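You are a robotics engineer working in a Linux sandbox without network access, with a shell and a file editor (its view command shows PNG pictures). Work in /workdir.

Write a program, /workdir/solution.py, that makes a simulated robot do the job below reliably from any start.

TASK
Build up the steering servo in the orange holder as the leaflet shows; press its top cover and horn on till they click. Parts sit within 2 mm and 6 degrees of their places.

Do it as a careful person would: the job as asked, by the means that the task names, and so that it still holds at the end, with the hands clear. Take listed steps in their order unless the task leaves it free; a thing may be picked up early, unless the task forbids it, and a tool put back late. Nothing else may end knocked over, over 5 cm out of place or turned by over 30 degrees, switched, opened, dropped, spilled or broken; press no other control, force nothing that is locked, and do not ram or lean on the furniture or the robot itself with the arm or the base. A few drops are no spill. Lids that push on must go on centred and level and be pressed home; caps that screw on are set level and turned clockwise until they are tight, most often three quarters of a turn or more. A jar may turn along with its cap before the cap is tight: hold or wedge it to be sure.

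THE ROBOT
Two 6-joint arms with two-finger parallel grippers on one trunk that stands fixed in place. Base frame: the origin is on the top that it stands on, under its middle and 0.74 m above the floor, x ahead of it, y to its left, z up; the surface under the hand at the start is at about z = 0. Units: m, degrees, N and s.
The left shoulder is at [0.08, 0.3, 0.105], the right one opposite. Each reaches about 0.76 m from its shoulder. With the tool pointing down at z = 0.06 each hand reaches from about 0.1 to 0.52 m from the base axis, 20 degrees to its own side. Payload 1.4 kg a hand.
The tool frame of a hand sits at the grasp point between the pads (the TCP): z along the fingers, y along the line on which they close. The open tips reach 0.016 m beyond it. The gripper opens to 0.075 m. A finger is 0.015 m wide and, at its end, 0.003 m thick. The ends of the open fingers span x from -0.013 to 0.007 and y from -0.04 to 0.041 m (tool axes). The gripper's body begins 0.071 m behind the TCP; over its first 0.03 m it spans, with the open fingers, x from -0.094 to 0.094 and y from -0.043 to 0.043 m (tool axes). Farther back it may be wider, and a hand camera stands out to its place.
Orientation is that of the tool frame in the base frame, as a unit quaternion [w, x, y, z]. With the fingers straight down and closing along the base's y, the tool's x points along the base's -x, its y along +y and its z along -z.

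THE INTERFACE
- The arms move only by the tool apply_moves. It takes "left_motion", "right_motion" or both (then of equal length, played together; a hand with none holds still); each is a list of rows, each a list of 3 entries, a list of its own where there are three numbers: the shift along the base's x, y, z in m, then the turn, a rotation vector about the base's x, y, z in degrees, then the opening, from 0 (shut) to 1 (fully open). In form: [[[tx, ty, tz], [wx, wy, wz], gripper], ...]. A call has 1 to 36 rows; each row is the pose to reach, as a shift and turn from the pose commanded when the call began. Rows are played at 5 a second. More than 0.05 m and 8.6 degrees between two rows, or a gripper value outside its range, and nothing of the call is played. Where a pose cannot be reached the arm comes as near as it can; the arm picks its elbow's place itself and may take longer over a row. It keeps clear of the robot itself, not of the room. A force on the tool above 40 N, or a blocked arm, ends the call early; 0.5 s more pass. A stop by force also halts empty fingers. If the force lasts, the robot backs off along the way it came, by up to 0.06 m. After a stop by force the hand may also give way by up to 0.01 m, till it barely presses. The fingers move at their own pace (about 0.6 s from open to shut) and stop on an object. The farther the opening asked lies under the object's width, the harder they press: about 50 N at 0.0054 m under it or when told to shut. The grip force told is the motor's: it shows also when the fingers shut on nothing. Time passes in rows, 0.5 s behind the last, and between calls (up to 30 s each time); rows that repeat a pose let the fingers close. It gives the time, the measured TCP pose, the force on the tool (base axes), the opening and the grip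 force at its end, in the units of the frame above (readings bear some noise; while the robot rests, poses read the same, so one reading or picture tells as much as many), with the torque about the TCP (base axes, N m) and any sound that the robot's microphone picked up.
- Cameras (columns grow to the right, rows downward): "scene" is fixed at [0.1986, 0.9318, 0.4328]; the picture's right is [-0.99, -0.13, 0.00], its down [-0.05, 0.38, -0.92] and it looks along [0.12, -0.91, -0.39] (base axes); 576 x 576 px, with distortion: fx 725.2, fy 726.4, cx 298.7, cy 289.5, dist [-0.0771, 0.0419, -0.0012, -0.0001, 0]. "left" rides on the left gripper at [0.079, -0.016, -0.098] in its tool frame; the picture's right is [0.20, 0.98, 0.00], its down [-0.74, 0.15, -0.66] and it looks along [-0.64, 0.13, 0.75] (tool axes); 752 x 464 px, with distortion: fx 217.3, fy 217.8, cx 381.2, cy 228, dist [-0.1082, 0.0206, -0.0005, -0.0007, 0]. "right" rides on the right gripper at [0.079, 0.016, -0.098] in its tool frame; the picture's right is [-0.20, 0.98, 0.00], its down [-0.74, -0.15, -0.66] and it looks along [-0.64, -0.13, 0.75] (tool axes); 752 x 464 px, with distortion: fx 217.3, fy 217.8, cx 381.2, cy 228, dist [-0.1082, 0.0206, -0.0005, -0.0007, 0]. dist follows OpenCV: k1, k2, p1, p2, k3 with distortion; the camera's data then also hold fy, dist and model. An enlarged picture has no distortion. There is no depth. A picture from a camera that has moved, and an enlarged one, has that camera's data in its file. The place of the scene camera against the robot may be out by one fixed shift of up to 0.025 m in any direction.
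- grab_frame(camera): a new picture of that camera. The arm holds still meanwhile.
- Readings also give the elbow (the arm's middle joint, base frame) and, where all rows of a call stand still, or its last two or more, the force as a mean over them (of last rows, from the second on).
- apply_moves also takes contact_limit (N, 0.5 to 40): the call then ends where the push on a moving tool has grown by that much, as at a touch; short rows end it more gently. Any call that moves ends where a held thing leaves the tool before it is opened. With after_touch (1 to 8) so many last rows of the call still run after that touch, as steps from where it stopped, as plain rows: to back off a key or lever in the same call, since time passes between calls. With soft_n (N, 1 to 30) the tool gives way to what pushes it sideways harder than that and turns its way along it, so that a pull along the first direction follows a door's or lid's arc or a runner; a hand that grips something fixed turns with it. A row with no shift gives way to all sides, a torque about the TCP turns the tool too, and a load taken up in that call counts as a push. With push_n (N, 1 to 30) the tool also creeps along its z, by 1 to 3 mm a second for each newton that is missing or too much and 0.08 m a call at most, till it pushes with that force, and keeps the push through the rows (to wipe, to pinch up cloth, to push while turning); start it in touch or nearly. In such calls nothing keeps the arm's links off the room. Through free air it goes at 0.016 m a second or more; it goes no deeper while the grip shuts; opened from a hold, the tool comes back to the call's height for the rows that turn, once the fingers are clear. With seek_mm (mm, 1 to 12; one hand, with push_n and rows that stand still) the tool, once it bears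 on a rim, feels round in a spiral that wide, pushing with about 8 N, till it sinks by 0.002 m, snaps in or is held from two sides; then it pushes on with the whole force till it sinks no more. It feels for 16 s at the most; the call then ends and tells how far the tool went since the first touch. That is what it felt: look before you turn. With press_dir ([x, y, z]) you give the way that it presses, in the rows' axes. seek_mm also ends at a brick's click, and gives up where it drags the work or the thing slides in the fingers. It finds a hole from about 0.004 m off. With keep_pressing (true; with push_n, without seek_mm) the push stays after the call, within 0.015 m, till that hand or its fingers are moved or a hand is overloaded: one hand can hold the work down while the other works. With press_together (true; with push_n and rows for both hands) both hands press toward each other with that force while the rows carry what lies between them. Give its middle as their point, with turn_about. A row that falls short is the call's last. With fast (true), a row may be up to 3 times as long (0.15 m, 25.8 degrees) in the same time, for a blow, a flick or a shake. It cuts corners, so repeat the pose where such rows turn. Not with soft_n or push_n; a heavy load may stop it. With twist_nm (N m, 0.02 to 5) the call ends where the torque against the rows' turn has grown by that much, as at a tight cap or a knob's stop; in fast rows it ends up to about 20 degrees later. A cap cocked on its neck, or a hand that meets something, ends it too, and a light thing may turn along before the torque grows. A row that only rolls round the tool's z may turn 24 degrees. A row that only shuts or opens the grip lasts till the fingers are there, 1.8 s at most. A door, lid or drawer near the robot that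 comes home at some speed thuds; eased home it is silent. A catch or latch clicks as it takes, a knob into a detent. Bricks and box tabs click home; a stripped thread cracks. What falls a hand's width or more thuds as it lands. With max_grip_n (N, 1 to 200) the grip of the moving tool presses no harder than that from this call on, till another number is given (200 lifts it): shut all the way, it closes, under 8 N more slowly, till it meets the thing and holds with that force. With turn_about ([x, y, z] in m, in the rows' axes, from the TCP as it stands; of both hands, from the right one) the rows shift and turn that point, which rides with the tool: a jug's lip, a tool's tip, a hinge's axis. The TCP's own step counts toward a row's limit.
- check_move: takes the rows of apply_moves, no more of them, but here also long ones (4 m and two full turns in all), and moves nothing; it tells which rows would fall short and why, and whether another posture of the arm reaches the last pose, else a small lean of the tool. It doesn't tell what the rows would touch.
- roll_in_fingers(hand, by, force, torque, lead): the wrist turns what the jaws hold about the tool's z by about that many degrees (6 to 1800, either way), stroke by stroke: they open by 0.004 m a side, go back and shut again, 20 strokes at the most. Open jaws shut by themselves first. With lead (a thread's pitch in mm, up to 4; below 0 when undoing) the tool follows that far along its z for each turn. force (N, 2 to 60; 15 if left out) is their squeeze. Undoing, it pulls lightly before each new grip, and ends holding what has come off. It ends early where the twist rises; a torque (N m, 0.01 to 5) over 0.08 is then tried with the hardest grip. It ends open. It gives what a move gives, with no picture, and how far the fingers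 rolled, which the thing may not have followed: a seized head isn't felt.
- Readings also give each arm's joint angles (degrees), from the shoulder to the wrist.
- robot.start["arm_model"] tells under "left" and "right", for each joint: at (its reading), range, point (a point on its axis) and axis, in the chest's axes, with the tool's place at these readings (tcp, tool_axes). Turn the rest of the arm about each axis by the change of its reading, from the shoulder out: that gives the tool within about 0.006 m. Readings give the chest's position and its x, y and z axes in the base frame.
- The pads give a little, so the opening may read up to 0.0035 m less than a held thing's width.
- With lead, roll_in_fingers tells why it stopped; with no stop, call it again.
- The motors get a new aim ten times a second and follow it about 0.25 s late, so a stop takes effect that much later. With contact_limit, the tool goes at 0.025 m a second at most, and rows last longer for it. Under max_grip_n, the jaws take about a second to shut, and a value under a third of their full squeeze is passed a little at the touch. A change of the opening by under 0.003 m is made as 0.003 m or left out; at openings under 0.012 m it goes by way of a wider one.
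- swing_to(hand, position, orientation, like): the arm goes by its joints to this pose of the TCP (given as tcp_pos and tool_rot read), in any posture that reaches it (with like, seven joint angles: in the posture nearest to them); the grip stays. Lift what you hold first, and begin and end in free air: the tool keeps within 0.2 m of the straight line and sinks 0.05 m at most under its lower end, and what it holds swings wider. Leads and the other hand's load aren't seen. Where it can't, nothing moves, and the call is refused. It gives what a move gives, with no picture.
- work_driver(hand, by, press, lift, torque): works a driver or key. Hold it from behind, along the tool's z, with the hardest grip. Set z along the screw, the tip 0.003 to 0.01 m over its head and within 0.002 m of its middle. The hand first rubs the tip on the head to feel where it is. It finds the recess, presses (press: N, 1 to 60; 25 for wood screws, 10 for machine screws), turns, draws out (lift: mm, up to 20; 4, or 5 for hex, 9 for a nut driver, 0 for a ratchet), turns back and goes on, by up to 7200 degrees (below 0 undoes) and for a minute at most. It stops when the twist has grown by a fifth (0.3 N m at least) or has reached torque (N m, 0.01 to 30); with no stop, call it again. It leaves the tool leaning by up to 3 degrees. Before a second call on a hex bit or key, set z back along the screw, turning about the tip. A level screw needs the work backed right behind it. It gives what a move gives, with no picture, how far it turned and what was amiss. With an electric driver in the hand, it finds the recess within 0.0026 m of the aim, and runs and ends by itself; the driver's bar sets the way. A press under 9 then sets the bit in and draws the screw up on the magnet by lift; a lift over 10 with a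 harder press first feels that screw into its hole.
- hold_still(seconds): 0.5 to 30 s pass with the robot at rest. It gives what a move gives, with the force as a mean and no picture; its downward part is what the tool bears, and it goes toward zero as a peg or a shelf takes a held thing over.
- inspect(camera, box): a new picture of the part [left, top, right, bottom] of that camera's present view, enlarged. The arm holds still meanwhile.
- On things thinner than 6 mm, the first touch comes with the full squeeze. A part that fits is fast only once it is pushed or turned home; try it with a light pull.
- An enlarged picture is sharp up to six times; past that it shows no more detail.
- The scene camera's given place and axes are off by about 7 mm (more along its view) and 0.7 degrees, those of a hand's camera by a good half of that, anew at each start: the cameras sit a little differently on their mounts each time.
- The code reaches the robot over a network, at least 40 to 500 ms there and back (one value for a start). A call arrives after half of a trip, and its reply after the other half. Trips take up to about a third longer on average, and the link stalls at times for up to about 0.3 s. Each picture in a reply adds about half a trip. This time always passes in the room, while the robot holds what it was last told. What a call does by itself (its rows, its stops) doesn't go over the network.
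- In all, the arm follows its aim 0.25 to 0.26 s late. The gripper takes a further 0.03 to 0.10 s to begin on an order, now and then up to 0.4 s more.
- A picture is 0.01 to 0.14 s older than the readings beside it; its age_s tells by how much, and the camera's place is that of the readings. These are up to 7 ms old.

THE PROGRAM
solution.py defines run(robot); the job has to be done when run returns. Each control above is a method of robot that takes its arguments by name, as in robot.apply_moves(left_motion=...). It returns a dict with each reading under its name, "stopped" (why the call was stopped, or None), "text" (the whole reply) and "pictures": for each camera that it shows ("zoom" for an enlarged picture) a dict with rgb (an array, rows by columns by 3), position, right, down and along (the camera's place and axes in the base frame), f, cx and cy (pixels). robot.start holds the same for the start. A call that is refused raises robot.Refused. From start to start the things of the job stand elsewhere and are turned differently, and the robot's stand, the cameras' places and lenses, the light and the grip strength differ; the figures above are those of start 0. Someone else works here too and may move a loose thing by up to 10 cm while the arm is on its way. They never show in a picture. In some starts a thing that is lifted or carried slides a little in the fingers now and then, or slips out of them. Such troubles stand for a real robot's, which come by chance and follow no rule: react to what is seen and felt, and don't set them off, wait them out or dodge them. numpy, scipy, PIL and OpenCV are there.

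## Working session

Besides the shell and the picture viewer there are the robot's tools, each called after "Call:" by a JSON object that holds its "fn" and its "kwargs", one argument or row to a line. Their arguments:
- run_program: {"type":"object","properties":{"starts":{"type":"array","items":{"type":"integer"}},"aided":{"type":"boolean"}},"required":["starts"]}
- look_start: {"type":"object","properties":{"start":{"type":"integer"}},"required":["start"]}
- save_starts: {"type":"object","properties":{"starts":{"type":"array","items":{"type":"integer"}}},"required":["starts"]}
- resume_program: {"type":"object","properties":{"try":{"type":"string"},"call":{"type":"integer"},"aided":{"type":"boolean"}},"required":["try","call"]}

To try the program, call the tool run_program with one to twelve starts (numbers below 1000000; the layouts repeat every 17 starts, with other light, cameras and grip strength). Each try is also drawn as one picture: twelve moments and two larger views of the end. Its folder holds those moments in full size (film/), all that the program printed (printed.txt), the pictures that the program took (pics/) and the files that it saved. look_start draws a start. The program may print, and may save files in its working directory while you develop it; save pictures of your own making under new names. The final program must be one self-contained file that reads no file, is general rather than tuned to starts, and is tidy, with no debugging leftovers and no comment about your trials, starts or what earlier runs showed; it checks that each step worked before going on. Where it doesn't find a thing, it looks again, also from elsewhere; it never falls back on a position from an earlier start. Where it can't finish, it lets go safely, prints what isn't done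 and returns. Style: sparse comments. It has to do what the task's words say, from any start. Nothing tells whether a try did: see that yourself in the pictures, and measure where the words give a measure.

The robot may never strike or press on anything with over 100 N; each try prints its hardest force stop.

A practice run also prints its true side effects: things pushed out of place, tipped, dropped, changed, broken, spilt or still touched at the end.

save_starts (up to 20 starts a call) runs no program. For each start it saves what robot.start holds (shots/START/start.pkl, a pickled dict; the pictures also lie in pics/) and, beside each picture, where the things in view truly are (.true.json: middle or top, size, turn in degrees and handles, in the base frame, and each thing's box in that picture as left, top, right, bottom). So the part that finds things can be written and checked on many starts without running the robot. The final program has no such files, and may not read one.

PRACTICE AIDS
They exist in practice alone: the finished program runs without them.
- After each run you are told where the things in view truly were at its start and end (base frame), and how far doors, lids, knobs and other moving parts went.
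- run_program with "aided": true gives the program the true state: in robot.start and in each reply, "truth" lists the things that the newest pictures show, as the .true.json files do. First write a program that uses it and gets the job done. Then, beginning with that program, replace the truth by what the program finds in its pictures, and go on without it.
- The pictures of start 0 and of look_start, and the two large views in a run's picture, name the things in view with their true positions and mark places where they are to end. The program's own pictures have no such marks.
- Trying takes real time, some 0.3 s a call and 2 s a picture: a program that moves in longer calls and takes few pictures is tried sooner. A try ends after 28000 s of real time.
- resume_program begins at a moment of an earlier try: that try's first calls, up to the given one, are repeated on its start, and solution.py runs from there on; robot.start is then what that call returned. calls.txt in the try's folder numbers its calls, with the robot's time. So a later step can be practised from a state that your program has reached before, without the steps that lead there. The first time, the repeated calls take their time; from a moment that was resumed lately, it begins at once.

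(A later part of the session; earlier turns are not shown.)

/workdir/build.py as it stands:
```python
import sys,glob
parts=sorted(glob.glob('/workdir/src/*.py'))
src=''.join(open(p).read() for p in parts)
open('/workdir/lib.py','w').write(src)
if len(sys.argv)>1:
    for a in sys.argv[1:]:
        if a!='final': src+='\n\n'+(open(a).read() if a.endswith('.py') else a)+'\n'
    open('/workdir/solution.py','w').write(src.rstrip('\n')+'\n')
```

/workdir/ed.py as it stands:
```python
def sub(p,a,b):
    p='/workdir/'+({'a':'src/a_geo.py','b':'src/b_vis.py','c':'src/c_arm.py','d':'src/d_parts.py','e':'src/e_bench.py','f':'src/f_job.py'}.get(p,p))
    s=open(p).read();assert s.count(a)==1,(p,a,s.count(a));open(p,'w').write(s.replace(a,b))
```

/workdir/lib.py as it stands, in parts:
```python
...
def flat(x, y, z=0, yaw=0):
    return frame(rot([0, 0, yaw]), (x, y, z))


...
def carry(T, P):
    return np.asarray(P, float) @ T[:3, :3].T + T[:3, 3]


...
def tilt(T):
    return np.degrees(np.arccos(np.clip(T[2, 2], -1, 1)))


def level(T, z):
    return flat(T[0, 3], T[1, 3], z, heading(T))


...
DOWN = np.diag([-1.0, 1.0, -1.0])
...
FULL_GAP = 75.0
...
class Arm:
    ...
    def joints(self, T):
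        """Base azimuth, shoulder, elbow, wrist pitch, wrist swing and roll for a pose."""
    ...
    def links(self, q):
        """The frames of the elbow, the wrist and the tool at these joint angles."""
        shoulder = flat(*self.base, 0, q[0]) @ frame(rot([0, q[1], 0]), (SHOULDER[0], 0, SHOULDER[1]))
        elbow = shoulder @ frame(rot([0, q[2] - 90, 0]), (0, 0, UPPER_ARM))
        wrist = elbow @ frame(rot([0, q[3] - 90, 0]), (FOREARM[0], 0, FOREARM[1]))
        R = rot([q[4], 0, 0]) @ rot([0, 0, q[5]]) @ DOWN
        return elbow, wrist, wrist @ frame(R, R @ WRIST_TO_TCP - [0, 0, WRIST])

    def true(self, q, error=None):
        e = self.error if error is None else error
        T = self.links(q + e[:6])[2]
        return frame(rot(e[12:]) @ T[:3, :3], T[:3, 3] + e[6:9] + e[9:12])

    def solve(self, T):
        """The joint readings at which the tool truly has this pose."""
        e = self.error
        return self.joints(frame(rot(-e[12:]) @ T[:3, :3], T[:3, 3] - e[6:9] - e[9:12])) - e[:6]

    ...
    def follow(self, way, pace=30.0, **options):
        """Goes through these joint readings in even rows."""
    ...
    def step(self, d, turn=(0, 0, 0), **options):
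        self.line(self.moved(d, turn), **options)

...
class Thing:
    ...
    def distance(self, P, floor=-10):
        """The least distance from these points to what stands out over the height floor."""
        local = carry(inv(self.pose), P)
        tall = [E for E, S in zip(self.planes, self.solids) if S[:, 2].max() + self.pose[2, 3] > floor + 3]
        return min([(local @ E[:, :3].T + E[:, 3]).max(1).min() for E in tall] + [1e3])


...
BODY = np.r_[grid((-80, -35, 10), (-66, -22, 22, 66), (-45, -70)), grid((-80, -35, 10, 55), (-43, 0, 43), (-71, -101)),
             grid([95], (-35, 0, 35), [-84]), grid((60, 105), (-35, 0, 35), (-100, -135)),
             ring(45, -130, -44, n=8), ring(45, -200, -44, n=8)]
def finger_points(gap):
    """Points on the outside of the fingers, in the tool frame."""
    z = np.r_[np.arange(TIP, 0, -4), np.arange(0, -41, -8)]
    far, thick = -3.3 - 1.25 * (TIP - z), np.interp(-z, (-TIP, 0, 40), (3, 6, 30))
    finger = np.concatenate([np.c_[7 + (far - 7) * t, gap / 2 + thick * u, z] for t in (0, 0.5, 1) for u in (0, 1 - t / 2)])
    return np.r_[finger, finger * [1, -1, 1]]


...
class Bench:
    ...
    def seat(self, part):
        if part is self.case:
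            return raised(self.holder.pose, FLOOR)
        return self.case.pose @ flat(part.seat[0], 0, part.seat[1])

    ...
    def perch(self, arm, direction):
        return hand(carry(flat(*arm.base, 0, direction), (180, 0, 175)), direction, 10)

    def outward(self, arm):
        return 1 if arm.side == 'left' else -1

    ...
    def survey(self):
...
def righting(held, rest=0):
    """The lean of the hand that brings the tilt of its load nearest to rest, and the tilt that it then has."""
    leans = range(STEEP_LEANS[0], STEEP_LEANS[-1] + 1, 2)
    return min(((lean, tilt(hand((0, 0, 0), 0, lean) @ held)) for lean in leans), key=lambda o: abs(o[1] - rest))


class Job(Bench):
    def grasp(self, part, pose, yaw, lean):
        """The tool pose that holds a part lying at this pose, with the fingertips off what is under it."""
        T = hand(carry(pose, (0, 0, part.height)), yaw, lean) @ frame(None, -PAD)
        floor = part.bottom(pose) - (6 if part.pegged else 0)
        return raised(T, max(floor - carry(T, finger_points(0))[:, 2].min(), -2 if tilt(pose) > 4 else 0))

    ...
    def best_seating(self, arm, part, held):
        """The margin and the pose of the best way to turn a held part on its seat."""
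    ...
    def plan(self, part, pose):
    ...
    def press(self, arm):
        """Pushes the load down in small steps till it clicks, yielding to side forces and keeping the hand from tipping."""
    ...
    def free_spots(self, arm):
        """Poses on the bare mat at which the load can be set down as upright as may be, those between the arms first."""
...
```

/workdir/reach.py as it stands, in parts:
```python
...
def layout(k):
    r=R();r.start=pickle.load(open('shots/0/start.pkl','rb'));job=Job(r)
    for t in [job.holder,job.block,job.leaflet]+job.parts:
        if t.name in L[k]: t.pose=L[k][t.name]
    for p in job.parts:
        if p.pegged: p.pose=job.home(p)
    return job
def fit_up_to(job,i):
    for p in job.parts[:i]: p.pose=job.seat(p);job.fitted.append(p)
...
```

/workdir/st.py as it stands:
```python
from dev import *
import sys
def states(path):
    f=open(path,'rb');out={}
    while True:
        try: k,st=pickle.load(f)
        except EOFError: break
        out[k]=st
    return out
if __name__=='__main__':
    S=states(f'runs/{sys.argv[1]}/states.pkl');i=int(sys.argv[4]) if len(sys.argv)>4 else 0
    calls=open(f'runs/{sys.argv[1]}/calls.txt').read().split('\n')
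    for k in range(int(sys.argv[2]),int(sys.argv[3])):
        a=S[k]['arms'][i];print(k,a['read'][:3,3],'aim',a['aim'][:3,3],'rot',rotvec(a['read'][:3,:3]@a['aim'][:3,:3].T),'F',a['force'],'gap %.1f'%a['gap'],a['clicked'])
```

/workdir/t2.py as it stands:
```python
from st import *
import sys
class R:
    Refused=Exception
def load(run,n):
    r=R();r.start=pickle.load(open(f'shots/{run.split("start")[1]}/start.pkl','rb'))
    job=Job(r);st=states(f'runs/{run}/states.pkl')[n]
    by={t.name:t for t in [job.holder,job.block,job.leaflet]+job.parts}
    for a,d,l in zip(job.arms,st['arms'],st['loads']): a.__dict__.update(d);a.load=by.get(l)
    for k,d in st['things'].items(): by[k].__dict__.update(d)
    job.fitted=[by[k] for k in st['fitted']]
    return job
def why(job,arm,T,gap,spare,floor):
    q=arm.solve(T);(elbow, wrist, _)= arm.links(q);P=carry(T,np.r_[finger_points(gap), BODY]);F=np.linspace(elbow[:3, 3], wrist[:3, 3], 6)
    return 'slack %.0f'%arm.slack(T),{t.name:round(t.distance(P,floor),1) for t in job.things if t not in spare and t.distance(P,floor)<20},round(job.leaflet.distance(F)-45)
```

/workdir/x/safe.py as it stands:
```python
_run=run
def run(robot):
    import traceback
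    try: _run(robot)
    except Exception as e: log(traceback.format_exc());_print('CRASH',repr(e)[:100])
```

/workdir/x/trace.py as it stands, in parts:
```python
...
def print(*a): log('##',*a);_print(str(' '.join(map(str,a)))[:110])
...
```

```bash
cd /workdir && python3 - <<'E'
from ed import sub
sub('f',"""        \"\"\"Pushes the load down in small steps till it clicks, yielding to side forces and keeping the hand from tipping.\"\"\"
""","""        \"\"\"Pushes the load down in small steps, keeping the hand from tipping, till it clicks.\"\"\"
""")
sub('f',"""arm.lag < 2.4 * most:
                side = arm.force[:2] - np.clip(arm.force[:2], -1.5, 1.5)
                arm.step(np.r_[np.clip(0.6 * side, -2, 2), -3], arm.toward""","""arm.lag < 1.8 * most:
                arm.step((0, 0, -3), arm.toward""")
sub('f',"""    def best_seating(self, arm, part, held):
        \"\"\"The margin and the pose of the best way to turn a held part on its seat.\"\"\"
""","""    def best_seating(self, arm, part, held, width):
        \"\"\"The margin and the pose of the best way to turn a held part on its seat. A hand that leans far cannot press.\"\"\"
        if width != part.across or part.clicks and tilt(DOWN @ held[:3, :3]) > 28:
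            return -20, None
""")
sub('f',"put = self.best_seating(arm, part, held)[0] if width == part.across else -20","put = self.best_seating(arm, part, held, width)[0]")
sub('f',"""self.best_seating(arm, part, part.held)
        if margin > -1 and part.width == part.across:""","""self.best_seating(arm, part, part.held, part.width)
        if margin > -1:""")
E
python3 build.py && cat > rg.py <<'E'
from reach import *
for k in sorted(L):
    out=[]
    for i in (0,6,8):
        job=layout(k);fit_up_to(job,i);part=job.parts[i]
        g=job.plan(part,part.pose);s=f'{part.name[:4]} {g.rating:.0f}/{g.arm.side[0]}{g.lean}'
        if g.rating<0:
            t=time.time();arm=g.arm;part.width=g.width;part.held=inv(job.grasp(part,part.pose,g.yaw,g.lean))@part.pose;arm.load=part
            for n,pose in enumerate(itertools.islice(job.free_spots(arm),40)):
                h=job.plan(part,level(pose,0))
                if h.rating>25: break
            s+=f' -> spot {n} {pose[:2,3]} {h.rating:.0f}/{h.arm.side[0]}{h.lean} {time.time()-t:.0f}s'
        out.append(s)
    print(k,' | '.join(out),flush=True)
E
python3 rg.py
```

```text
0 case 34/l0 | top  32/l8 | horn 34/l0
1 case 34/l0 | top  34/l0 | horn 34/l0
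2 case 33/r0 | top  33/r0 | horn 26/r0
3 case 34/l0 | top  28/l0 | horn 34/l0
4 case 34/l0 | top  34/l0 | horn 34/l0
5 case 34/l0 | top  32/l8 | horn 33/l0
6 case 34/l0 | top  24/l0 | horn 34/l0
7 case 34/l0 | top  34/l0 | horn 23/l16
8 case 31/l16 | top  34/l0 | horn 32/l0
9 case 32/l8 | top  32/l8 | horn 34/l0
10 case 34/l0 | top  32/l0 | horn 33/l0
11 case 34/l0 | top  33/l0 | horn 20/l-24
13 case 32/l8 | top  29/l0 | horn 34/l0
14 case 34/l0 | top  30/l8 | horn 20/l-24
15 case 34/l0 | top  34/l0 | horn 34/l0
16 case 34/l0 | top  34/l0 | horn 30/r0
```

```bash
cd /workdir && python3 - <<'E'
from ed import sub
sub('f',"part.clicks and tilt(DOWN @ held[:3, :3]) > 28:","part.clicks and not -12 < righting(held)[0] < 28:")
E
python3 build.py && python3 rg.py | grep spot; grep -n "== survey\|== plan" runs/038_start50/log.txt | cut -c1-260; cat t2.py | head -30
```

```text
11 case 34/l0 | top  33/l0 | horn -100/l40 -> spot 0 [250. -30.] 34/l0 1s
14 case 34/l0 | top  30/l8 | horn -100/l40 -> spot 0 [220.   0.] 34/l0 2s
9:== survey holder (236.7,25.1,0.0 yaw -135.6 tilt 0.0) peg block (372.2,200.3,0.0 yaw -128.4 tilt 0.0) leaflet (451.0,-24.0,0.0 yaw -142.0 tilt 0.0) case (191.2,140.1,0.0 yaw 73.5 tilt 0.0) top cover (137.7,-72.2,0.0 yaw -145.5 tilt 0.0) horn (255.0,-254.6,-0
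10:== plan case (191.2,140.1,0.0 yaw 73.5 tilt 0.0) 33.8 left [ 32.    46.   253.52   0.  ] call 27
37:== plan white gear (319.5,175.7,20.0 yaw -128.4 tilt 0.0) 34.4 left [ 22.    36.   -25.59   0.  ] call 59
67:== plan brass gear (384.7,261.3,20.0 yaw -127.9 tilt 0.0) 34.3 left [ 23.    37.   -21.79   0.  ] call 97
95:== plan black gear (424.3,230.1,20.0 yaw -127.7 tilt 0.0) 34.2 left [23.   37.   19.14  0.  ] call 131
123:== plan output gear (351.4,219.2,20.0 yaw -127.9 tilt 0.0) 34.4 left [ 22.    36.   -15.49   0.  ] call 166
146:== plan ball bearing (392.0,187.9,20.0 yaw -127.9 tilt 0.0) 34.1 left [16.   30.   41.34  0.  ] call 194
178:== plan top cover (137.7,-72.2,0.0 yaw -145.5 tilt 0.0) 33.7 left [32.   46.   34.48  0.  ] call 233
211:== plan dust seal (360.1,145.1,20.0 yaw -127.9 tilt 0.0) 34.4 left [ 16.    30.   -27.29   0.  ] call 275
238:== plan horn (255.0,-254.6,-0.0 yaw 20.7 tilt 0.0) 31.0 right [ 28.   42.  -61.9   0. ] call 309
244:== plan horn (274.3,-244.0,-0.0 yaw 22.7 tilt 0.0) 26.0 right [28.   42.   44.63 32.  ] call 323
from st import *
import sys
class R:
    Refused=Exception
def load(run,n):
    r=R();r.start=pickle.load(open(f'shots/{run.split("start")[1]}/start.pkl','rb'))
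    job=Job(r);st=states(f'runs/{run}/states.pkl')[n]
    by={t.name:t for t in [job.holder,job.block,job.leaflet]+job.parts}
    for a,d,l in zip(job.arms,st['arms'],st['loads']): a.__dict__.update(d);a.load=by.get(l)
    for k,d in st['things'].items(): by[k].__dict__.update(d)
    job.fitted=[by[k] for k in st['fitted']]
    return job
def why(job,arm,T,gap,spare,floor):
    q=arm.solve(T);(elbow, wrist, _)= arm.links(q);P=carry(T,np.r_[finger_points(gap), BODY]);F=np.linspace(elbow[:3, 3], wrist[:3, 3], 6)
    return 'slack %.0f'%arm.slack(T),{t.name:round(t.distance(P,floor),1) for t in job.things if t not in spare and t.distance(P,floor)<20},round(job.leaflet.distance(F)-45)
```

View /workdir/runs/038_start50/film.png

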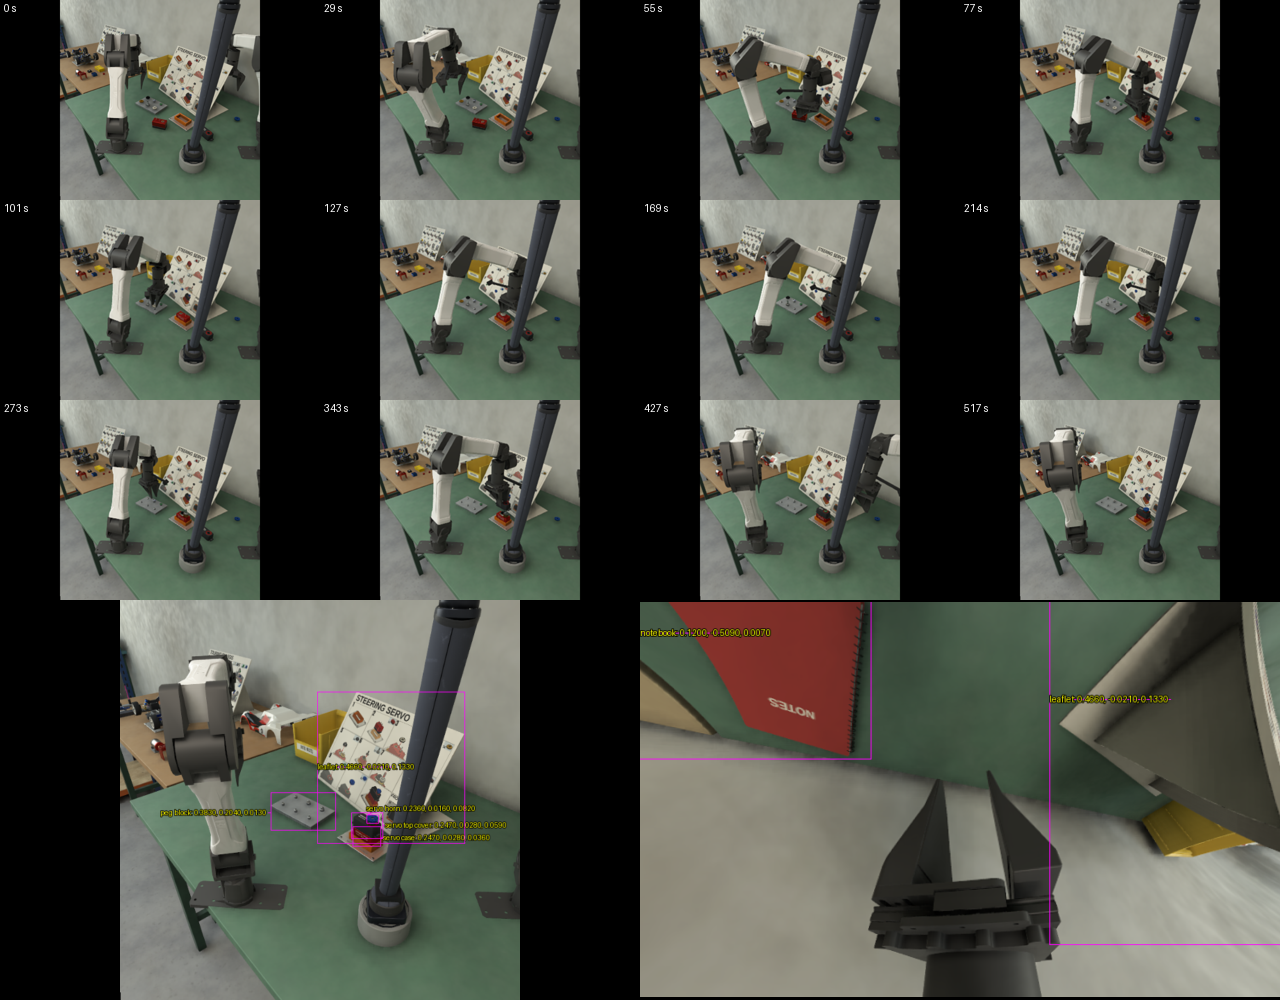

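```bash
cd /workdir && cat > lf6.py <<'E'
from t2 import *
import json
for s in list(range(17))+[50]:
    st=pickle.load(open(f'shots/{s}/start.pkl','rb'));r=R();r.start=st;job=Job(r)
    lf=None
    for c in ('scene','left','right'):
        t=json.load(open(f'shots/{s}/pics/000_{c}.true.json'))
        t=t['things'] if isinstance(t,dict) else t
        for x in t:
            if x['name']=='leaflet': lf=x
    c=lf['centre'];a=lf.get('turn',lf.get('yaw'))
    job.leaflet.pose=flat(c[0]*1e3,c[1]*1e3,0,a)
    out=[]
    for arm in job.arms:
        q0=arm.joints(arm.read);q1=arm.solve(job.perch(arm,q0[0]));d=[]
        for t in np.linspace(0,1,9):
            q=q0+(q1-q0)*t;e,w,T=arm.links(q)
            d.append(min(job.leaflet.distance(carry(T,np.r_[finger_points(75),BODY])),job.leaflet.distance(np.linspace(e[:3,3],w[:3,3],6))-45))
        out.append(f'{arm.side[0]} {arm.read[:3,3].round()} '+' '.join('%.0f'%x for x in d))
    print(s,job.leaflet.pose[:2,3],a,*out,sep=' | ')
E
python3 lf6.py 2>&1 | tail -20
```

```text
0 | [562.   1.] | -126.0 | l [398. 297. 110.] 172 194 216 237 258 277 296 314 330 | r [ 306. -298.  126.] 81 86 92 97 103 109 115 121 127
1 | [496. -98.] | -132.0 | l [398. 297. 113.] 199 220 241 261 280 298 316 332 347 | r [ 310. -298.  184.] 26 31 35 40 42 44 46 48 51
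2 | [ 579. -127.] | -81.0 | l [396. 297. 114.] 160 163 166 169 173 176 180 197 216 | r [ 398. -297.  121.] 100 125 150 174 197 219 241 261 279
3 | [521. -47.] | -140.0 | l [398. 297. 124.] 211 230 248 266 282 298 313 326 338 | r [ 305. -298.  127.] 12 19 26 33 40 47 55 63 70
4 | [543.  45.] | -126.0 | l [395. 297. 115.] 139 161 182 203 223 243 261 278 294 | r [ 388. -220.  121.] -6 9 24 40 56 73 89 106 122
5 | [465. -55.] | -132.0 | l [398. 297. 125.] 160 181 200 220 238 256 272 288 301 | r [ 306. -300.  126.] -11 -16 -13 -7 -1 6 12 21 30
6 | [501. -47.] | -134.0 | l [204. 622. 117.] 498 500 501 503 505 507 500 492 484 | r [ 308. -297.  124.] 1 7 13 20 27 34 41 48 55
7 | [500.  14.] | -117.0 | l [396. 297. 119.] 103 126 149 171 192 213 232 251 268 | r [ 306. -297.  126.] 60 64 68 73 77 81 86 91 95
8 | [548. 182.] | -95.0 | l [398. 297. 102.] 55 80 106 131 155 179 202 224 244 | r [ 398. -297.  120.] 208 210 212 214 216 218 220 222 224
9 | [635.  88.] | -132.0 | l [188. 628. 113.] 509 510 512 514 516 518 512 504 495 | r [ 388. -221.  122.] 81 97 114 131 149 167 185 204 221
10 | [596.  83.] | -115.0 | l [396. 297. 113.] 145 168 191 214 236 258 278 297 314 | r [ 389. -220.  120.] 59 70 82 95 107 122 141 160 174
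11 | [516. -32.] | -134.0 | l [397. 297. 119.] 182 202 222 241 260 277 294 309 323 | r [ 306. -297.  126.] 23 29 36 42 49 56 63 70 77
12 | [ 501. -100.] | -132.0 | l [397. 296. 108.] 201 222 243 263 283 302 319 336 351 | r [ 309. -297.  181.] 29 34 38 43 45 47 49 52 55
13 | [555. -34.] | -141.0 | l [188. 628. 118.] 558 558 558 558 559 551 541 531 522 | r [ 307. -297.  126.] 44 51 58 66 73 81 89 97 105
14 | [527. -20.] | -149.0 | l [396. 297. 121.] 209 226 242 258 272 286 298 309 319 | r [ 390. -221.  127.] -18 -14 -13 -5 -11 11 33 54 76
15 | [ 495. -102.] | -133.0 | l [398. 297. 112.] 204 225 245 265 284 303 320 336 350 | r [ 308. -297.  182.] 24 28 33 37 39 41 44 46 49
16 | [472. -25.] | -143.0 | l [398. 297. 113.] 171 189 208 225 242 257 272 286 298 | r [ 388. -221.  121.] -26 -29 -19 -20 -10 -13 -1 10 29
50 | [472. -25.] | -143.0 | l [398. 297. 113.] 170 189 207 225 242 257 272 285 298 | r [ 388. -221.  123.] -26 -29 -19 -20 -10 -12 -1 10 29
```

View /workdir/shots/50/pics/000_right.png

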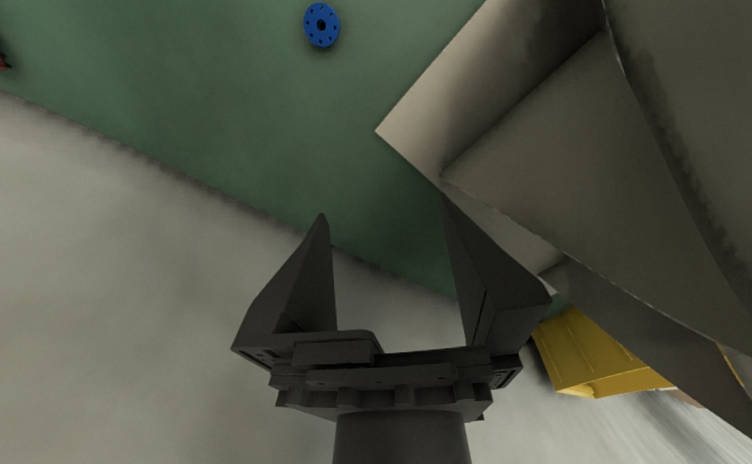

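```bash
cd /workdir && cat > lf7.py <<'E'
from t2 import *
import json
for s in list(range(17)):
    st=pickle.load(open(f'shots/{s}/start.pkl','rb'));r=R();r.start=st;job=Job(r)
    lf=None
    for c in ('scene','left','right'):
        t=json.load(open(f'shots/{s}/pics/000_{c}.true.json'))
        t=t['things'] if isinstance(t,dict) else t
        for x in t:
            if x['name']=='leaflet': lf=x
    c=lf['centre'];a=lf.get('turn',lf.get('yaw'))
    job.leaflet.pose=flat(c[0]*1e3,c[1]*1e3,0,a)
    def cl(arm,q):
        e,w,T=arm.links(q)
        return min(job.leaflet.distance(carry(T,np.r_[finger_points(75),BODY])),job.leaflet.distance(np.linspace(e[:3,3],w[:3,3],6))-45)
    out=[]
    for arm in job.arms:
        o=job.outward(arm)
        q0=arm.joints(arm.read);qa=q0+[12*o,0,0,0,0,0];q1=arm.solve(job.perch(arm,qa[0]))
        d=[cl(arm,q0+(qa-q0)*t) for t in np.linspace(0,1,5)]+[cl(arm,qa+(q1-qa)*t) for t in np.linspace(0.2,1,5)]
        if o<0: out.append(f'{arm.side[0]} az {q0[0]:.0f} '+' '.join('%.0f'%x for x in d))
        else: out.append(f'l az {q0[0]:.0f} min {min(d):.0f}')
        out.append('perch '+' '.join('%.0f'%cl(arm,arm.solve(job.perch(arm,x*o))) for x in (15,-10,-35,-60,-85)))
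    print(s,*out,sep=' | ')
E
python3 lf7.py 2>&1 | tail -20
```

```text
0 | l az -0 min 172 | perch 358 319 321 318 354 | r az 0 81 93 106 119 133 139 145 152 158 165 | perch 177 116 113 178 245
1 | l az -0 min 199 | perch 381 332 324 322 349 | r az 1 26 26 25 26 24 28 33 37 42 47 | perch 59 49 93 159 213
2 | l az -0 min 160 | perch 249 222 225 290 360 | r az 0 100 101 102 105 108 146 183 218 250 279 | perch 281 285 282 322 395
3 | l az -0 min 211 | perch 379 319 298 298 312 | r az 0 12 20 30 40 51 60 69 78 88 98 | perch 108 64 62 114 170
4 | l az -0 min 139 | perch 323 283 285 282 318 | r az 12 -6 7 22 37 53 71 91 111 132 152 | perch 201 127 123 152 209
5 | l az -0 min 160 | perch 336 287 279 277 304 | r az 0 -11 3 16 28 40 30 37 44 52 60 | perch 70 34 49 114 171
6 | l az 60 min 498 | perch 358 307 295 294 318 | r az 0 1 11 22 34 46 54 62 70 79 88 | perch 99 58 60 123 189
7 | l az -0 min 103 | perch 288 263 264 274 324 | r az 0 60 74 88 103 119 123 127 131 135 139 | perch 153 98 99 171 239
8 | l az -0 min 54 | perch 241 244 248 294 368 | r az 0 208 230 248 266 284 280 277 273 269 265 | perch 275 220 217 276 348
9 | l az 62 min 509 | perch 362 314 306 304 331 | r az 12 81 92 105 118 132 154 176 199 223 246 | perch 290 225 204 204 254
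10 | l az -0 min 145 | perch 333 311 312 325 378 | r az 12 59 75 93 111 130 142 156 170 184 198 | perch 255 170 177 231 298
11 | l az -0 min 182 | perch 359 307 296 295 318 | r az 0 23 33 44 56 68 76 84 92 101 109 | perch 120 70 66 124 190
12 | l az -0 min 201 | perch 385 337 329 327 353 | r az 0 29 28 26 28 26 30 35 39 44 50 | perch 61 54 97 163 218
13 | l az 62 min 515 | perch 390 329 306 307 318 | r az 0 44 52 62 72 82 92 101 111 121 132 | perch 141 91 93 133 179
14 | l az -0 min 209 | perch 367 296 259 263 261 | r az 12 -18 -15 3 21 38 28 39 49 55 85 | perch 113 77 80 91 160
15 | l az -0 min 204 | perch 385 335 325 324 349 | r az 1 24 23 21 22 20 24 29 34 39 44 | perch 55 47 90 157 208
16 | l az -0 min 171 | perch 341 277 251 252 260 | r az 12 -26 -8 1 15 29 28 20 22 30 45 | perch 78 31 35 73 123
```

```bash
cd /workdir && python3 - <<'E'
from ed import sub
sub('e',"""    def survey(self):
        for arm in self.arms:
            arm.grip = FULL_GAP
            arm.follow([arm.solve(self.perch(arm, arm.joints(arm.read)[0]))])
""","""    def survey(self):
        \"\"\"Finds everything. The hands swing outward before they draw in, as one may stand close behind the leaflet.\"\"\"
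        for arm in self.arms:
            arm.grip, q = FULL_GAP, arm.joints(arm.read)
            q[0] += 12 * self.outward(arm) * (abs(q[0]) < 30)
            arm.follow([q, arm.solve(self.perch(arm, q[0]))])
""")
E
python3 build.py x/trace.py x/safe.py; rm -rf runs/02[0-5]_start*/pics runs/01*_start*/pics
```

```text
(no output)
```

Call:
{"fn": "run_program", "kwargs": {
  "starts": [54,55,56,57,58,59,60,62,65,67]
}}

```text
start 54: the program ran to its end; ended at 518 s after 370 calls; force stops 0; side effects: none; picture: runs/041_start54/film.png
truly, at the start (base frame, m): servo case middle [0.303, -0.019, 0.03], turned 35.0 degrees; servo gear middle [0.424, 0.221, 0.024], turned -130.0 degrees; servo gear middle [0.49, 0.301, 0.025], turned -130.0 degrees; servo gear middle [0.531, 0.268, 0.025], turned -130.0 degrees; output gear middle [0.457, 0.261, 0.034], turned -130.0 degrees; ball bearing middle [0.497, 0.228, 0.023], turned -130.0 degrees; dust seal middle [0.464, 0.188, 0.022], turned -130.0 degrees; servo top cover middle [0.18, 0.179, 0.015], turned 107.0 degrees; servo horn middle [0.185, -0.043, 0.006], turned -156.0 degrees; peg block middle [0.477, 0.245, 0.013], turned -130.0 degrees; notebook middle [0.191, -0.438, 0.007], turned -143.0 degrees; leaflet middle [0.521, -0.047, 0.133], turned -140.0 degrees
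truly, at the end (base frame, m): servo case middle [0.318, 0.099, 0.036], turned -135.0 degrees; servo gear middle [0.318, 0.1, 0.048], turned 128.0 degrees; servo gear middle [0.307, 0.088, 0.053], turned 34.0 degrees; servo gear middle [0.318, 0.1, 0.058], turned -6.0 degrees; output gear middle [0.306, 0.087, 0.071], turned 86.0 degrees; ball bearing middle [0.306, 0.088, 0.067], turned 31.0 degrees; dust seal middle [0.306, 0.087, 0.075], turned 114.0 degrees; servo top cover middle [0.318, 0.099, 0.059], turned -135.0 degrees; servo horn middle [0.306, 0.087, 0.082], turned 90.0 degrees; notebook middle [0.191, -0.438, 0.007], turned -143.0 degrees; peg block middle [0.477, 0.245, 0.013], turned -130.0 degrees; leaflet middle [0.521, -0.047, 0.133], turned -140.0 degrees
The servo is built.

start 55: the program ran to its end; ended at 460 s after 393 calls; force stops 0; side effects: none; picture: runs/041_start55/film.png
truly, at the start (base frame, m): servo case middle [0.207, 0.192, 0.03], turned 15.0 degrees; servo gear middle [0.458, 0.299, 0.024], turned -144.0 degrees; servo gear middle [0.542, 0.36, 0.025], turned -144.0 degrees; servo gear middle [0.573, 0.318, 0.025], turned -144.0 degrees; output gear middle [0.5, 0.33, 0.034], turned -144.0 degrees; ball bearing middle [0.531, 0.288, 0.023], turned -144.0 degrees; dust seal middle [0.489, 0.257, 0.022], turned -144.0 degrees; servo top cover middle [0.172, -0.079, 0.015], turned 51.0 degrees; servo horn middle [0.298, 0.036, 0.006], turned 21.0 degrees; peg block middle [0.515, 0.309, 0.013], turned -144.0 degrees; notebook middle [0.226, -0.403, 0.007], turned -143.0 degrees; leaflet middle [0.543, 0.045, 0.133], turned -126.0 degrees
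truly, at the end (base frame, m): servo case middle [0.354, 0.135, 0.036], turned -135.0 degrees; servo gear middle [0.355, 0.135, 0.048], turned 141.0 degrees; servo gear middle [0.343, 0.123, 0.053], turned 88.0 degrees; servo gear middle [0.355, 0.135, 0.058], turned 93.0 degrees; output gear middle [0.342, 0.123, 0.071], turned 151.0 degrees; ball bearing middle [0.342, 0.123, 0.067], turned -101.0 degrees; dust seal middle [0.342, 0.123, 0.075], turned 180.0 degrees; servo top cover middle [0.354, 0.135, 0.059], turned -135.0 degrees; servo horn middle [0.342, 0.123, 0.082], turned -45.0 degrees; notebook middle [0.226, -0.403, 0.007], turned -143.0 degrees; peg block middle [0.515, 0.309, 0.013], turned -144.0 degrees; leaflet middle [0.543, 0.045, 0.133], turned -126.0 degrees
The servo is built.

start 56: the program ran to its end; ended at 579 s after 385 calls; force stops 0; side effects: none; picture: runs/041_start56/film.png
truly, at the start (base frame, m): servo case middle [0.271, 0.162, 0.03], turned -113.0 degrees; servo gear middle [0.487, 0.25, 0.024], turned -132.0 degrees; servo gear middle [0.557, 0.327, 0.025], turned -132.0 degrees; servo gear middle [0.595, 0.292, 0.025], turned -132.0 degrees; output gear middle [0.522, 0.289, 0.034], turned -132.0 degrees; ball bearing middle [0.56, 0.254, 0.023], turned -132.0 degrees; dust seal middle [0.525, 0.215, 0.022], turned -132.0 degrees; servo top cover middle [0.171, -0.094, 0.015], turned 84.0 degrees; servo horn middle [0.275, 0.046, 0.006], turned 101.0 degrees; notebook middle [0.262, -0.368, 0.007], turned -143.0 degrees; peg block middle [0.541, 0.271, 0.013], turned -132.0 degrees; leaflet middle [0.465, -0.055, 0.133], turned -132.0 degrees
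truly, at the end (base frame, m): servo case middle [0.388, 0.17, 0.036], turned -135.0 degrees; output gear middle [0.377, 0.159, 0.071], turned -11.0 degrees; dust seal middle [0.377, 0.158, 0.075], turned 57.0 degrees; servo top cover middle [0.388, 0.17, 0.059], turned -135.0 degrees; servo horn middle [0.377, 0.159, 0.082], turned 45.0 degrees; notebook middle [0.262, -0.368, 0.007], turned -143.0 degrees; peg block middle [0.541, 0.271, 0.013], turned -132.0 degrees; leaflet middle [0.465, -0.055, 0.133], turned -132.0 degrees
the horn slipped out of the fingers
The servo is built.

start 57: the program ran to its end; ended at 451 s after 357 calls; force stops 0; side effects: none; picture: runs/041_start57/film.png
truly, at the start (base frame, m): servo case middle [0.129, -0.008, 0.03], turned -47.0 degrees; servo gear middle [0.523, 0.288, 0.024], turned -99.0 degrees; servo gear middle [0.539, 0.391, 0.025], turned -99.0 degrees; servo gear middle [0.591, 0.383, 0.025], turned -99.0 degrees; output gear middle [0.531, 0.34, 0.034], turned -99.0 degrees; ball bearing middle [0.583, 0.332, 0.023], turned -99.0 degrees; dust seal middle [0.575, 0.28, 0.022], turned -99.0 degrees; servo top cover middle [0.418, 0.073, 0.015], turned 28.0 degrees; servo horn middle [0.273, -0.001, 0.006], turned 103.0 degrees; notebook middle [0.262, -0.368, 0.007], turned -143.0 degrees; leaflet middle [0.501, -0.047, 0.133], turned -134.0 degrees
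truly, at the end (base frame, m): servo case middle [0.389, 0.17, 0.036], turned -135.0 degrees; servo gear middle [0.39, 0.17, 0.048], turned -144.0 degrees; servo gear middle [0.378, 0.158, 0.053], turned -49.0 degrees; servo gear middle [0.39, 0.17, 0.058], turned -62.0 degrees; output gear middle [0.378, 0.158, 0.071], turned 17.0 degrees; ball bearing middle [0.378, 0.158, 0.067], turned -60.0 degrees; dust seal middle [0.378, 0.158, 0.075], turned -81.0 degrees; servo top cover middle [0.389, 0.17, 0.059], turned -135.0 degrees; servo horn middle [0.378, 0.158, 0.082], turned 180.0 degrees; notebook middle [0.262, -0.368, 0.007], turned -143.0 degrees; peg block middle [0.557, 0.336, 0.013], turned -99.0 degrees; leaflet middle [0.501, -0.047, 0.133], turned -134.0 degrees
The servo is built.

start 58: the program ran to its end; ended at 738 s after 463 calls; force stops 0; side effects: none; picture: runs/041_start58/film.png
truly, at the start (base frame, m): servo case middle [0.125, 0.073, 0.03], turned -23.0 degrees; servo gear middle [0.417, 0.356, 0.024], turned -155.0 degrees; servo gear middle [0.511, 0.4, 0.025], turned -155.0 degrees; servo gear middle [0.534, 0.353, 0.025], turned -155.0 degrees; output gear middle [0.464, 0.378, 0.034], turned -155.0 degrees; ball bearing middle [0.486, 0.331, 0.023], turned -155.0 degrees; dust seal middle [0.439, 0.309, 0.022], turned -155.0 degrees; servo top cover middle [0.285, 0.264, 0.015], turned 10.0 degrees; servo horn middle [0.283, 0.143, 0.006], turned -164.0 degrees; peg block middle [0.475, 0.355, 0.013], turned -155.0 degrees; notebook middle [0.226, -0.403, 0.007], turned -143.0 degrees; leaflet middle [0.5, 0.014, 0.133], turned -117.0 degrees
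truly, at the end (base frame, m): servo case middle [0.354, 0.134, 0.036], turned -135.0 degrees; servo gear middle [0.355, 0.135, 0.058], turned -141.0 degrees; output gear middle [0.343, 0.123, 0.071], turned -175.0 degrees; ball bearing middle [0.342, 0.123, 0.067], turned -28.0 degrees; dust seal middle [0.343, 0.123, 0.075], turned 107.0 degrees; servo top cover middle [0.354, 0.134, 0.059], turned -135.0 degrees; servo horn middle [0.343, 0.123, 0.082], turned -45.0 degrees; notebook middle [0.226, -0.403, 0.007], turned -143.0 degrees; peg block middle [0.475, 0.355, 0.013], turned -155.0 degrees; leaflet middle [0.5, 0.014, 0.133], turned -117.0 degrees
the horn does not go home
The servo is built.

start 59: the program ran to its end; ended at 476 s after 377 calls; force stops 0; side effects: none; picture: runs/041_start59/film.png
truly, at the start (base frame, m): servo case middle [0.208, -0.164, 0.03], turned -57.0 degrees; servo gear middle [0.29, 0.295, 0.024], turned -116.0 degrees; servo gear middle [0.335, 0.389, 0.025], turned -116.0 degrees; servo gear middle [0.382, 0.366, 0.025], turned -116.0 degrees; output gear middle [0.312, 0.342, 0.034], turned -116.0 degrees; ball bearing middle [0.359, 0.319, 0.023], turned -116.0 degrees; dust seal middle [0.336, 0.272, 0.022], turned -116.0 degrees; servo top cover middle [0.199, 0.052, 0.015], turned -50.0 degrees; servo horn middle [0.122, -0.047, 0.006], turned -65.0 degrees; peg block middle [0.336, 0.33, 0.013], turned -116.0 degrees; leaflet middle [0.548, 0.182, 0.133], turned -95.0 degrees; notebook middle [0.595, -0.325, 0.007], turned -98.0 degrees; parts bin middle [0.605, 0.615, 0.063], turned -86.0 degrees
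truly, at the end (base frame, m): servo case middle [0.305, 0.145, 0.036], turned -90.0 degrees; servo gear middle [0.305, 0.146, 0.048], turned 100.0 degrees; servo gear middle [0.305, 0.129, 0.053], turned 106.0 degrees; servo gear middle [0.305, 0.146, 0.058], turned 142.0 degrees; output gear middle [0.305, 0.128, 0.071], turned 130.0 degrees; ball bearing middle [0.305, 0.129, 0.067], turned 151.0 degrees; dust seal middle [0.305, 0.128, 0.075], turned 164.0 degrees; servo top cover middle [0.305, 0.145, 0.059], turned -90.0 degrees; servo horn middle [0.305, 0.128, 0.082], turned -91.0 degrees; peg block middle [0.336, 0.33, 0.013], turned -116.0 degrees; leaflet middle [0.548, 0.182, 0.133], turned -95.0 degrees; notebook middle [0.595, -0.325, 0.007], turned -98.0 degrees
the white gear slipped out of the fingers
the top cover is not where it was
The servo is built.

start 60: the program ran to its end; ended at 467 s after 370 calls; force stops 0; side effects: none; picture: runs/041_start60/film.png
truly, at the start (base frame, m): servo case middle [0.201, 0.176, 0.03], turned -179.0 degrees; servo gear middle [0.502, 0.33, 0.024], turned -154.0 degrees; servo gear middle [0.596, 0.375, 0.025], turned -154.0 degrees; servo gear middle [0.618, 0.328, 0.025], turned -154.0 degrees; output gear middle [0.549, 0.352, 0.034], turned -154.0 degrees; ball bearing middle [0.571, 0.305, 0.023], turned -154.0 degrees; dust seal middle [0.525, 0.283, 0.022], turned -154.0 degrees; servo top cover middle [0.254, -0.1, 0.015], turned 72.0 degrees; servo horn middle [0.35, 0.073, 0.006], turned 66.0 degrees; notebook middle [0.262, -0.368, 0.007], turned -143.0 degrees; leaflet middle [0.635, 0.088, 0.133], turned -132.0 degrees
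truly, at the end (base frame, m): servo case middle [0.39, 0.17, 0.036], turned -135.0 degrees; servo gear middle [0.39, 0.171, 0.048], turned -21.0 degrees; servo gear middle [0.379, 0.159, 0.053], turned -104.0 degrees; servo gear middle [0.39, 0.17, 0.058], turned -127.0 degrees; output gear middle [0.379, 0.158, 0.071], turned 80.0 degrees; ball bearing middle [0.379, 0.158, 0.067], turned -111.0 degrees; dust seal middle [0.379, 0.158, 0.075], turned -33.0 degrees; servo top cover middle [0.39, 0.17, 0.059], turned -136.0 degrees; servo horn middle [0.379, 0.158, 0.082], turned 45.0 degrees; notebook middle [0.262, -0.368, 0.007], turned -143.0 degrees; peg block middle [0.56, 0.329, 0.013], turned -154.0 degrees
The servo is built.

start 62: the program ran to its end; ended at 631 s after 444 calls; force stops 0; side effects: none; picture: runs/041_start62/film.png
truly, at the start (base frame, m): servo case middle [0.194, 0.109, 0.03], turned -138.0 degrees; servo gear middle [0.393, 0.262, 0.024], turned -170.0 degrees; servo gear middle [0.495, 0.281, 0.025], turned -170.0 degrees; servo gear middle [0.504, 0.229, 0.025], turned -170.0 degrees; output gear middle [0.444, 0.271, 0.034], turned -170.0 degrees; ball bearing middle [0.453, 0.22, 0.023], turned -170.0 degrees; dust seal middle [0.402, 0.211, 0.022], turned -170.0 degrees; servo top cover middle [0.226, 0.024, 0.015], turned 118.0 degrees; servo horn middle [0.093, 0.0, 0.006], turned -55.0 degrees; peg block middle [0.448, 0.246, 0.013], turned -170.0 degrees; notebook middle [0.191, -0.438, 0.007], turned -143.0 degrees; leaflet middle [0.516, -0.032, 0.133], turned -134.0 degrees
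truly, at the end (base frame, m): servo case middle [0.318, 0.099, 0.036], turned -135.0 degrees; servo gear middle [0.307, 0.087, 0.053], turned -18.0 degrees; servo gear middle [0.319, 0.099, 0.058], turned -25.0 degrees; output gear middle [0.306, 0.087, 0.071], turned 13.0 degrees; ball bearing middle [0.306, 0.087, 0.067], turned 66.0 degrees; dust seal middle [0.306, 0.087, 0.075], turned 17.0 degrees; servo top cover middle [0.318, 0.099, 0.059], turned -136.0 degrees; servo horn middle [0.306, 0.087, 0.082], turned 0.0 degrees; notebook middle [0.191, -0.438, 0.007], turned -143.0 degrees; peg block middle [0.448, 0.246, 0.013], turned -170.0 degrees; leaflet middle [0.516, -0.032, 0.133], turned -134.0 degrees
The servo is built.

start 65: the program ran to its end; ended at 507 s after 378 calls; force stops 0; side effects: none; picture: runs/041_start65/film.png
truly, at the start (base frame, m): servo case middle [0.16, 0.072, 0.03], turned -50.0 degrees; servo gear middle [0.288, 0.232, 0.024], turned -109.0 degrees; servo gear middle [0.322, 0.331, 0.025], turned -109.0 degrees; servo gear middle [0.372, 0.314, 0.025], turned -109.0 degrees; output gear middle [0.305, 0.281, 0.034], turned -109.0 degrees; ball bearing middle [0.355, 0.264, 0.023], turned -109.0 degrees; dust seal middle [0.338, 0.215, 0.022], turned -109.0 degrees; servo top cover middle [0.115, -0.106, 0.015], turned -124.0 degrees; peg block middle [0.33, 0.273, 0.013], turned -109.0 degrees; leaflet middle [0.527, -0.02, 0.133], turned -149.0 degrees; notebook middle [0.191, -0.438, 0.007], turned -143.0 degrees
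truly, at the end (base frame, m): servo case middle [0.319, 0.099, 0.036], turned -135.0 degrees; output gear middle [0.307, 0.087, 0.071], turned 123.0 degrees; dust seal middle [0.307, 0.088, 0.075], turned 145.0 degrees; servo top cover middle [0.319, 0.099, 0.059], turned -135.0 degrees; servo horn middle [0.307, 0.087, 0.082], turned 135.0 degrees; notebook middle [0.191, -0.438, 0.007], turned -143.0 degrees; peg block middle [0.33, 0.273, 0.013], turned -109.0 degrees
The servo is built.

start 67: the program ran to its end; ended at 471 s after 375 calls; force stops 0; side effects: none; picture: runs/041_start67/film.png
truly, at the start (base frame, m): servo case middle [0.203, 0.141, 0.03], turned 75.0 degrees; servo gear middle [0.331, 0.178, 0.024], turned -127.0 degrees; servo gear middle [0.394, 0.261, 0.025], turned -127.0 degrees; servo gear middle [0.435, 0.229, 0.025], turned -127.0 degrees; output gear middle [0.362, 0.219, 0.034], turned -127.0 degrees; ball bearing middle [0.404, 0.188, 0.023], turned -127.0 degrees; dust seal middle [0.372, 0.147, 0.022], turned -127.0 degrees; servo top cover middle [0.153, -0.072, 0.015], turned -144.0 degrees; servo horn middle [0.274, -0.25, 0.006], turned 157.0 degrees; peg block middle [0.383, 0.204, 0.013], turned -127.0 degrees; leaflet middle [0.472, -0.025, 0.133], turned -143.0 degrees; notebook middle [0.12, -0.509, 0.007], turned -143.0 degrees; parts bin middle [0.792, 0.148, 0.063], turned -131.0 degrees
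truly, at the end (base frame, m): servo case middle [0.247, 0.028, 0.036], turned -135.0 degrees; servo gear middle [0.248, 0.028, 0.048], turned 123.0 degrees; output gear middle [0.236, 0.016, 0.071], turned 113.0 degrees; servo top cover middle [0.247, 0.028, 0.059], turned -135.0 degrees; servo horn middle [0.236, 0.016, 0.082], turned 0.0 degrees; peg block middle [0.383, 0.204, 0.013], turned -127.0 degrees; notebook middle [0.12, -0.509, 0.007], turned -143.0 degrees; leaflet middle [0.472, -0.025, 0.133], turned -143.0 degrees
The servo is built.
```

```bash
cd /workdir && sed -n '/== plan horn/,$p' runs/041_start58/log.txt | grep -v "holder ok" | cut -c1-150 | head -24; echo; grep "dust seal" runs/041_start67/log.txt | cut -c1-140 | tail -3;  for s in 54 55 56 57 58 59 60 62 65 67; do echo -n "$s: "; awk '/^== plan/{p=$3} /lowered False/{printf "%s ",p}' runs/041_start$s/log.txt; echo; done
```

```text
== plan horn (291.3,145.2,0.0 yaw 17.7 tilt 0.0) 22.4 right [ 28.    42.   137.55  24.  ] call 326
  calibrate right True
  r horn ok (291.8,147.5,3.5 yaw 18.1 tilt 1.3) f147 q=0.97 n=198 [bore:1.00 disc:0.93 holes:1.00]
  r horn ok (286.5,145.7,-1.8 yaw 17.9 tilt 1.2) f148 q=0.94 n=253 [bore:1.00 disc:0.89 holes:1.00]
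  r horn ok (285.8,145.7,0.2 yaw 17.7 tilt 0.6) f149 q=0.92 n=253 [bore:0.97 disc:0.86 holes:1.00]
    took [ 3.74 -0.08 19.38] gap 26.4 call 340
    load [ 2.87 -0.43 20.34] change [-0.29  1.19 -0.54  0.85 -0.28  0.1 ] f151 q=0.92 n=209 [bore:1.00 disc:0.87 holes:0.96] gap 26.4
    at [-0.22  0.75 13.75] tilt 0.8 lag -3.0 f -0.8
    at [ 0.98 -1.14 -0.97] tilt 0.2 lag -3.6 f 0.1
    at [-0.7  -0.2  -0.87] tilt 0.5 lag -4.3 f 0.0
    at [ 0.29 -0.55  0.37] tilt 0.4 lag -3.9 f 0.4
    at [0.   0.67 0.22] tilt 0.5 lag -3.8 f 0.3
    lower, call 353
    at [ 0.89 -0.88  2.05] tilt 0.3 lag -2.3 f 0.1
    at [ 2.02 -0.51  0.81] tilt 0.5 lag 0.9 f 1.3
    lowered True
    pressed False [0.3 0.1 1. ] lag 1.1
## the horn does not go home
== plan horn (249.9,-0.1,0.0 yaw -149.8 tilt 0.0) 32.9 left [ 28.    42.   -57.69   0.  ] call 393
    set down
== plan horn (249.9,-0.1,0.0 yaw -149.8 tilt 0.0) 32.9 left [ 28.    42.   -57.69   0.  ] call 414
  l horn ok (245.5,4.0,1.5 yaw -149.9 tilt 0.4) f160 q=0.91 n=195 [bore:0.88 disc:0.88 holes:0.94]
  l horn ok (242.4,5.2,2.2 yaw -150.1 tilt 0.4) f161 q=0.89 n=254 [bore:0.74 disc:0.95 holes:0.85]
  l horn ok (242.6,5.7,1.2 yaw -150.2 tilt 0.4) f162 q=0.90 n=284 [bore:0.90 disc:0.96 holes:0.78]

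  l dust seal ok (360.5,141.7,19.3 yaw -127.7 tilt 0.1) f129 q=0.96 n=132 [lip:0.79 rim:1.00]
  l dust seal ok (226.1,14.5,76.3 yaw 125.3 tilt 0.4) f141 q=0.84 n=75 [lip:0.55 rim:0.90]
    set dust seal
54: 
55: 
56: 
57: 
58: 
59: 
60: 
62: dust dust dust dust 
65: 
67: 
```

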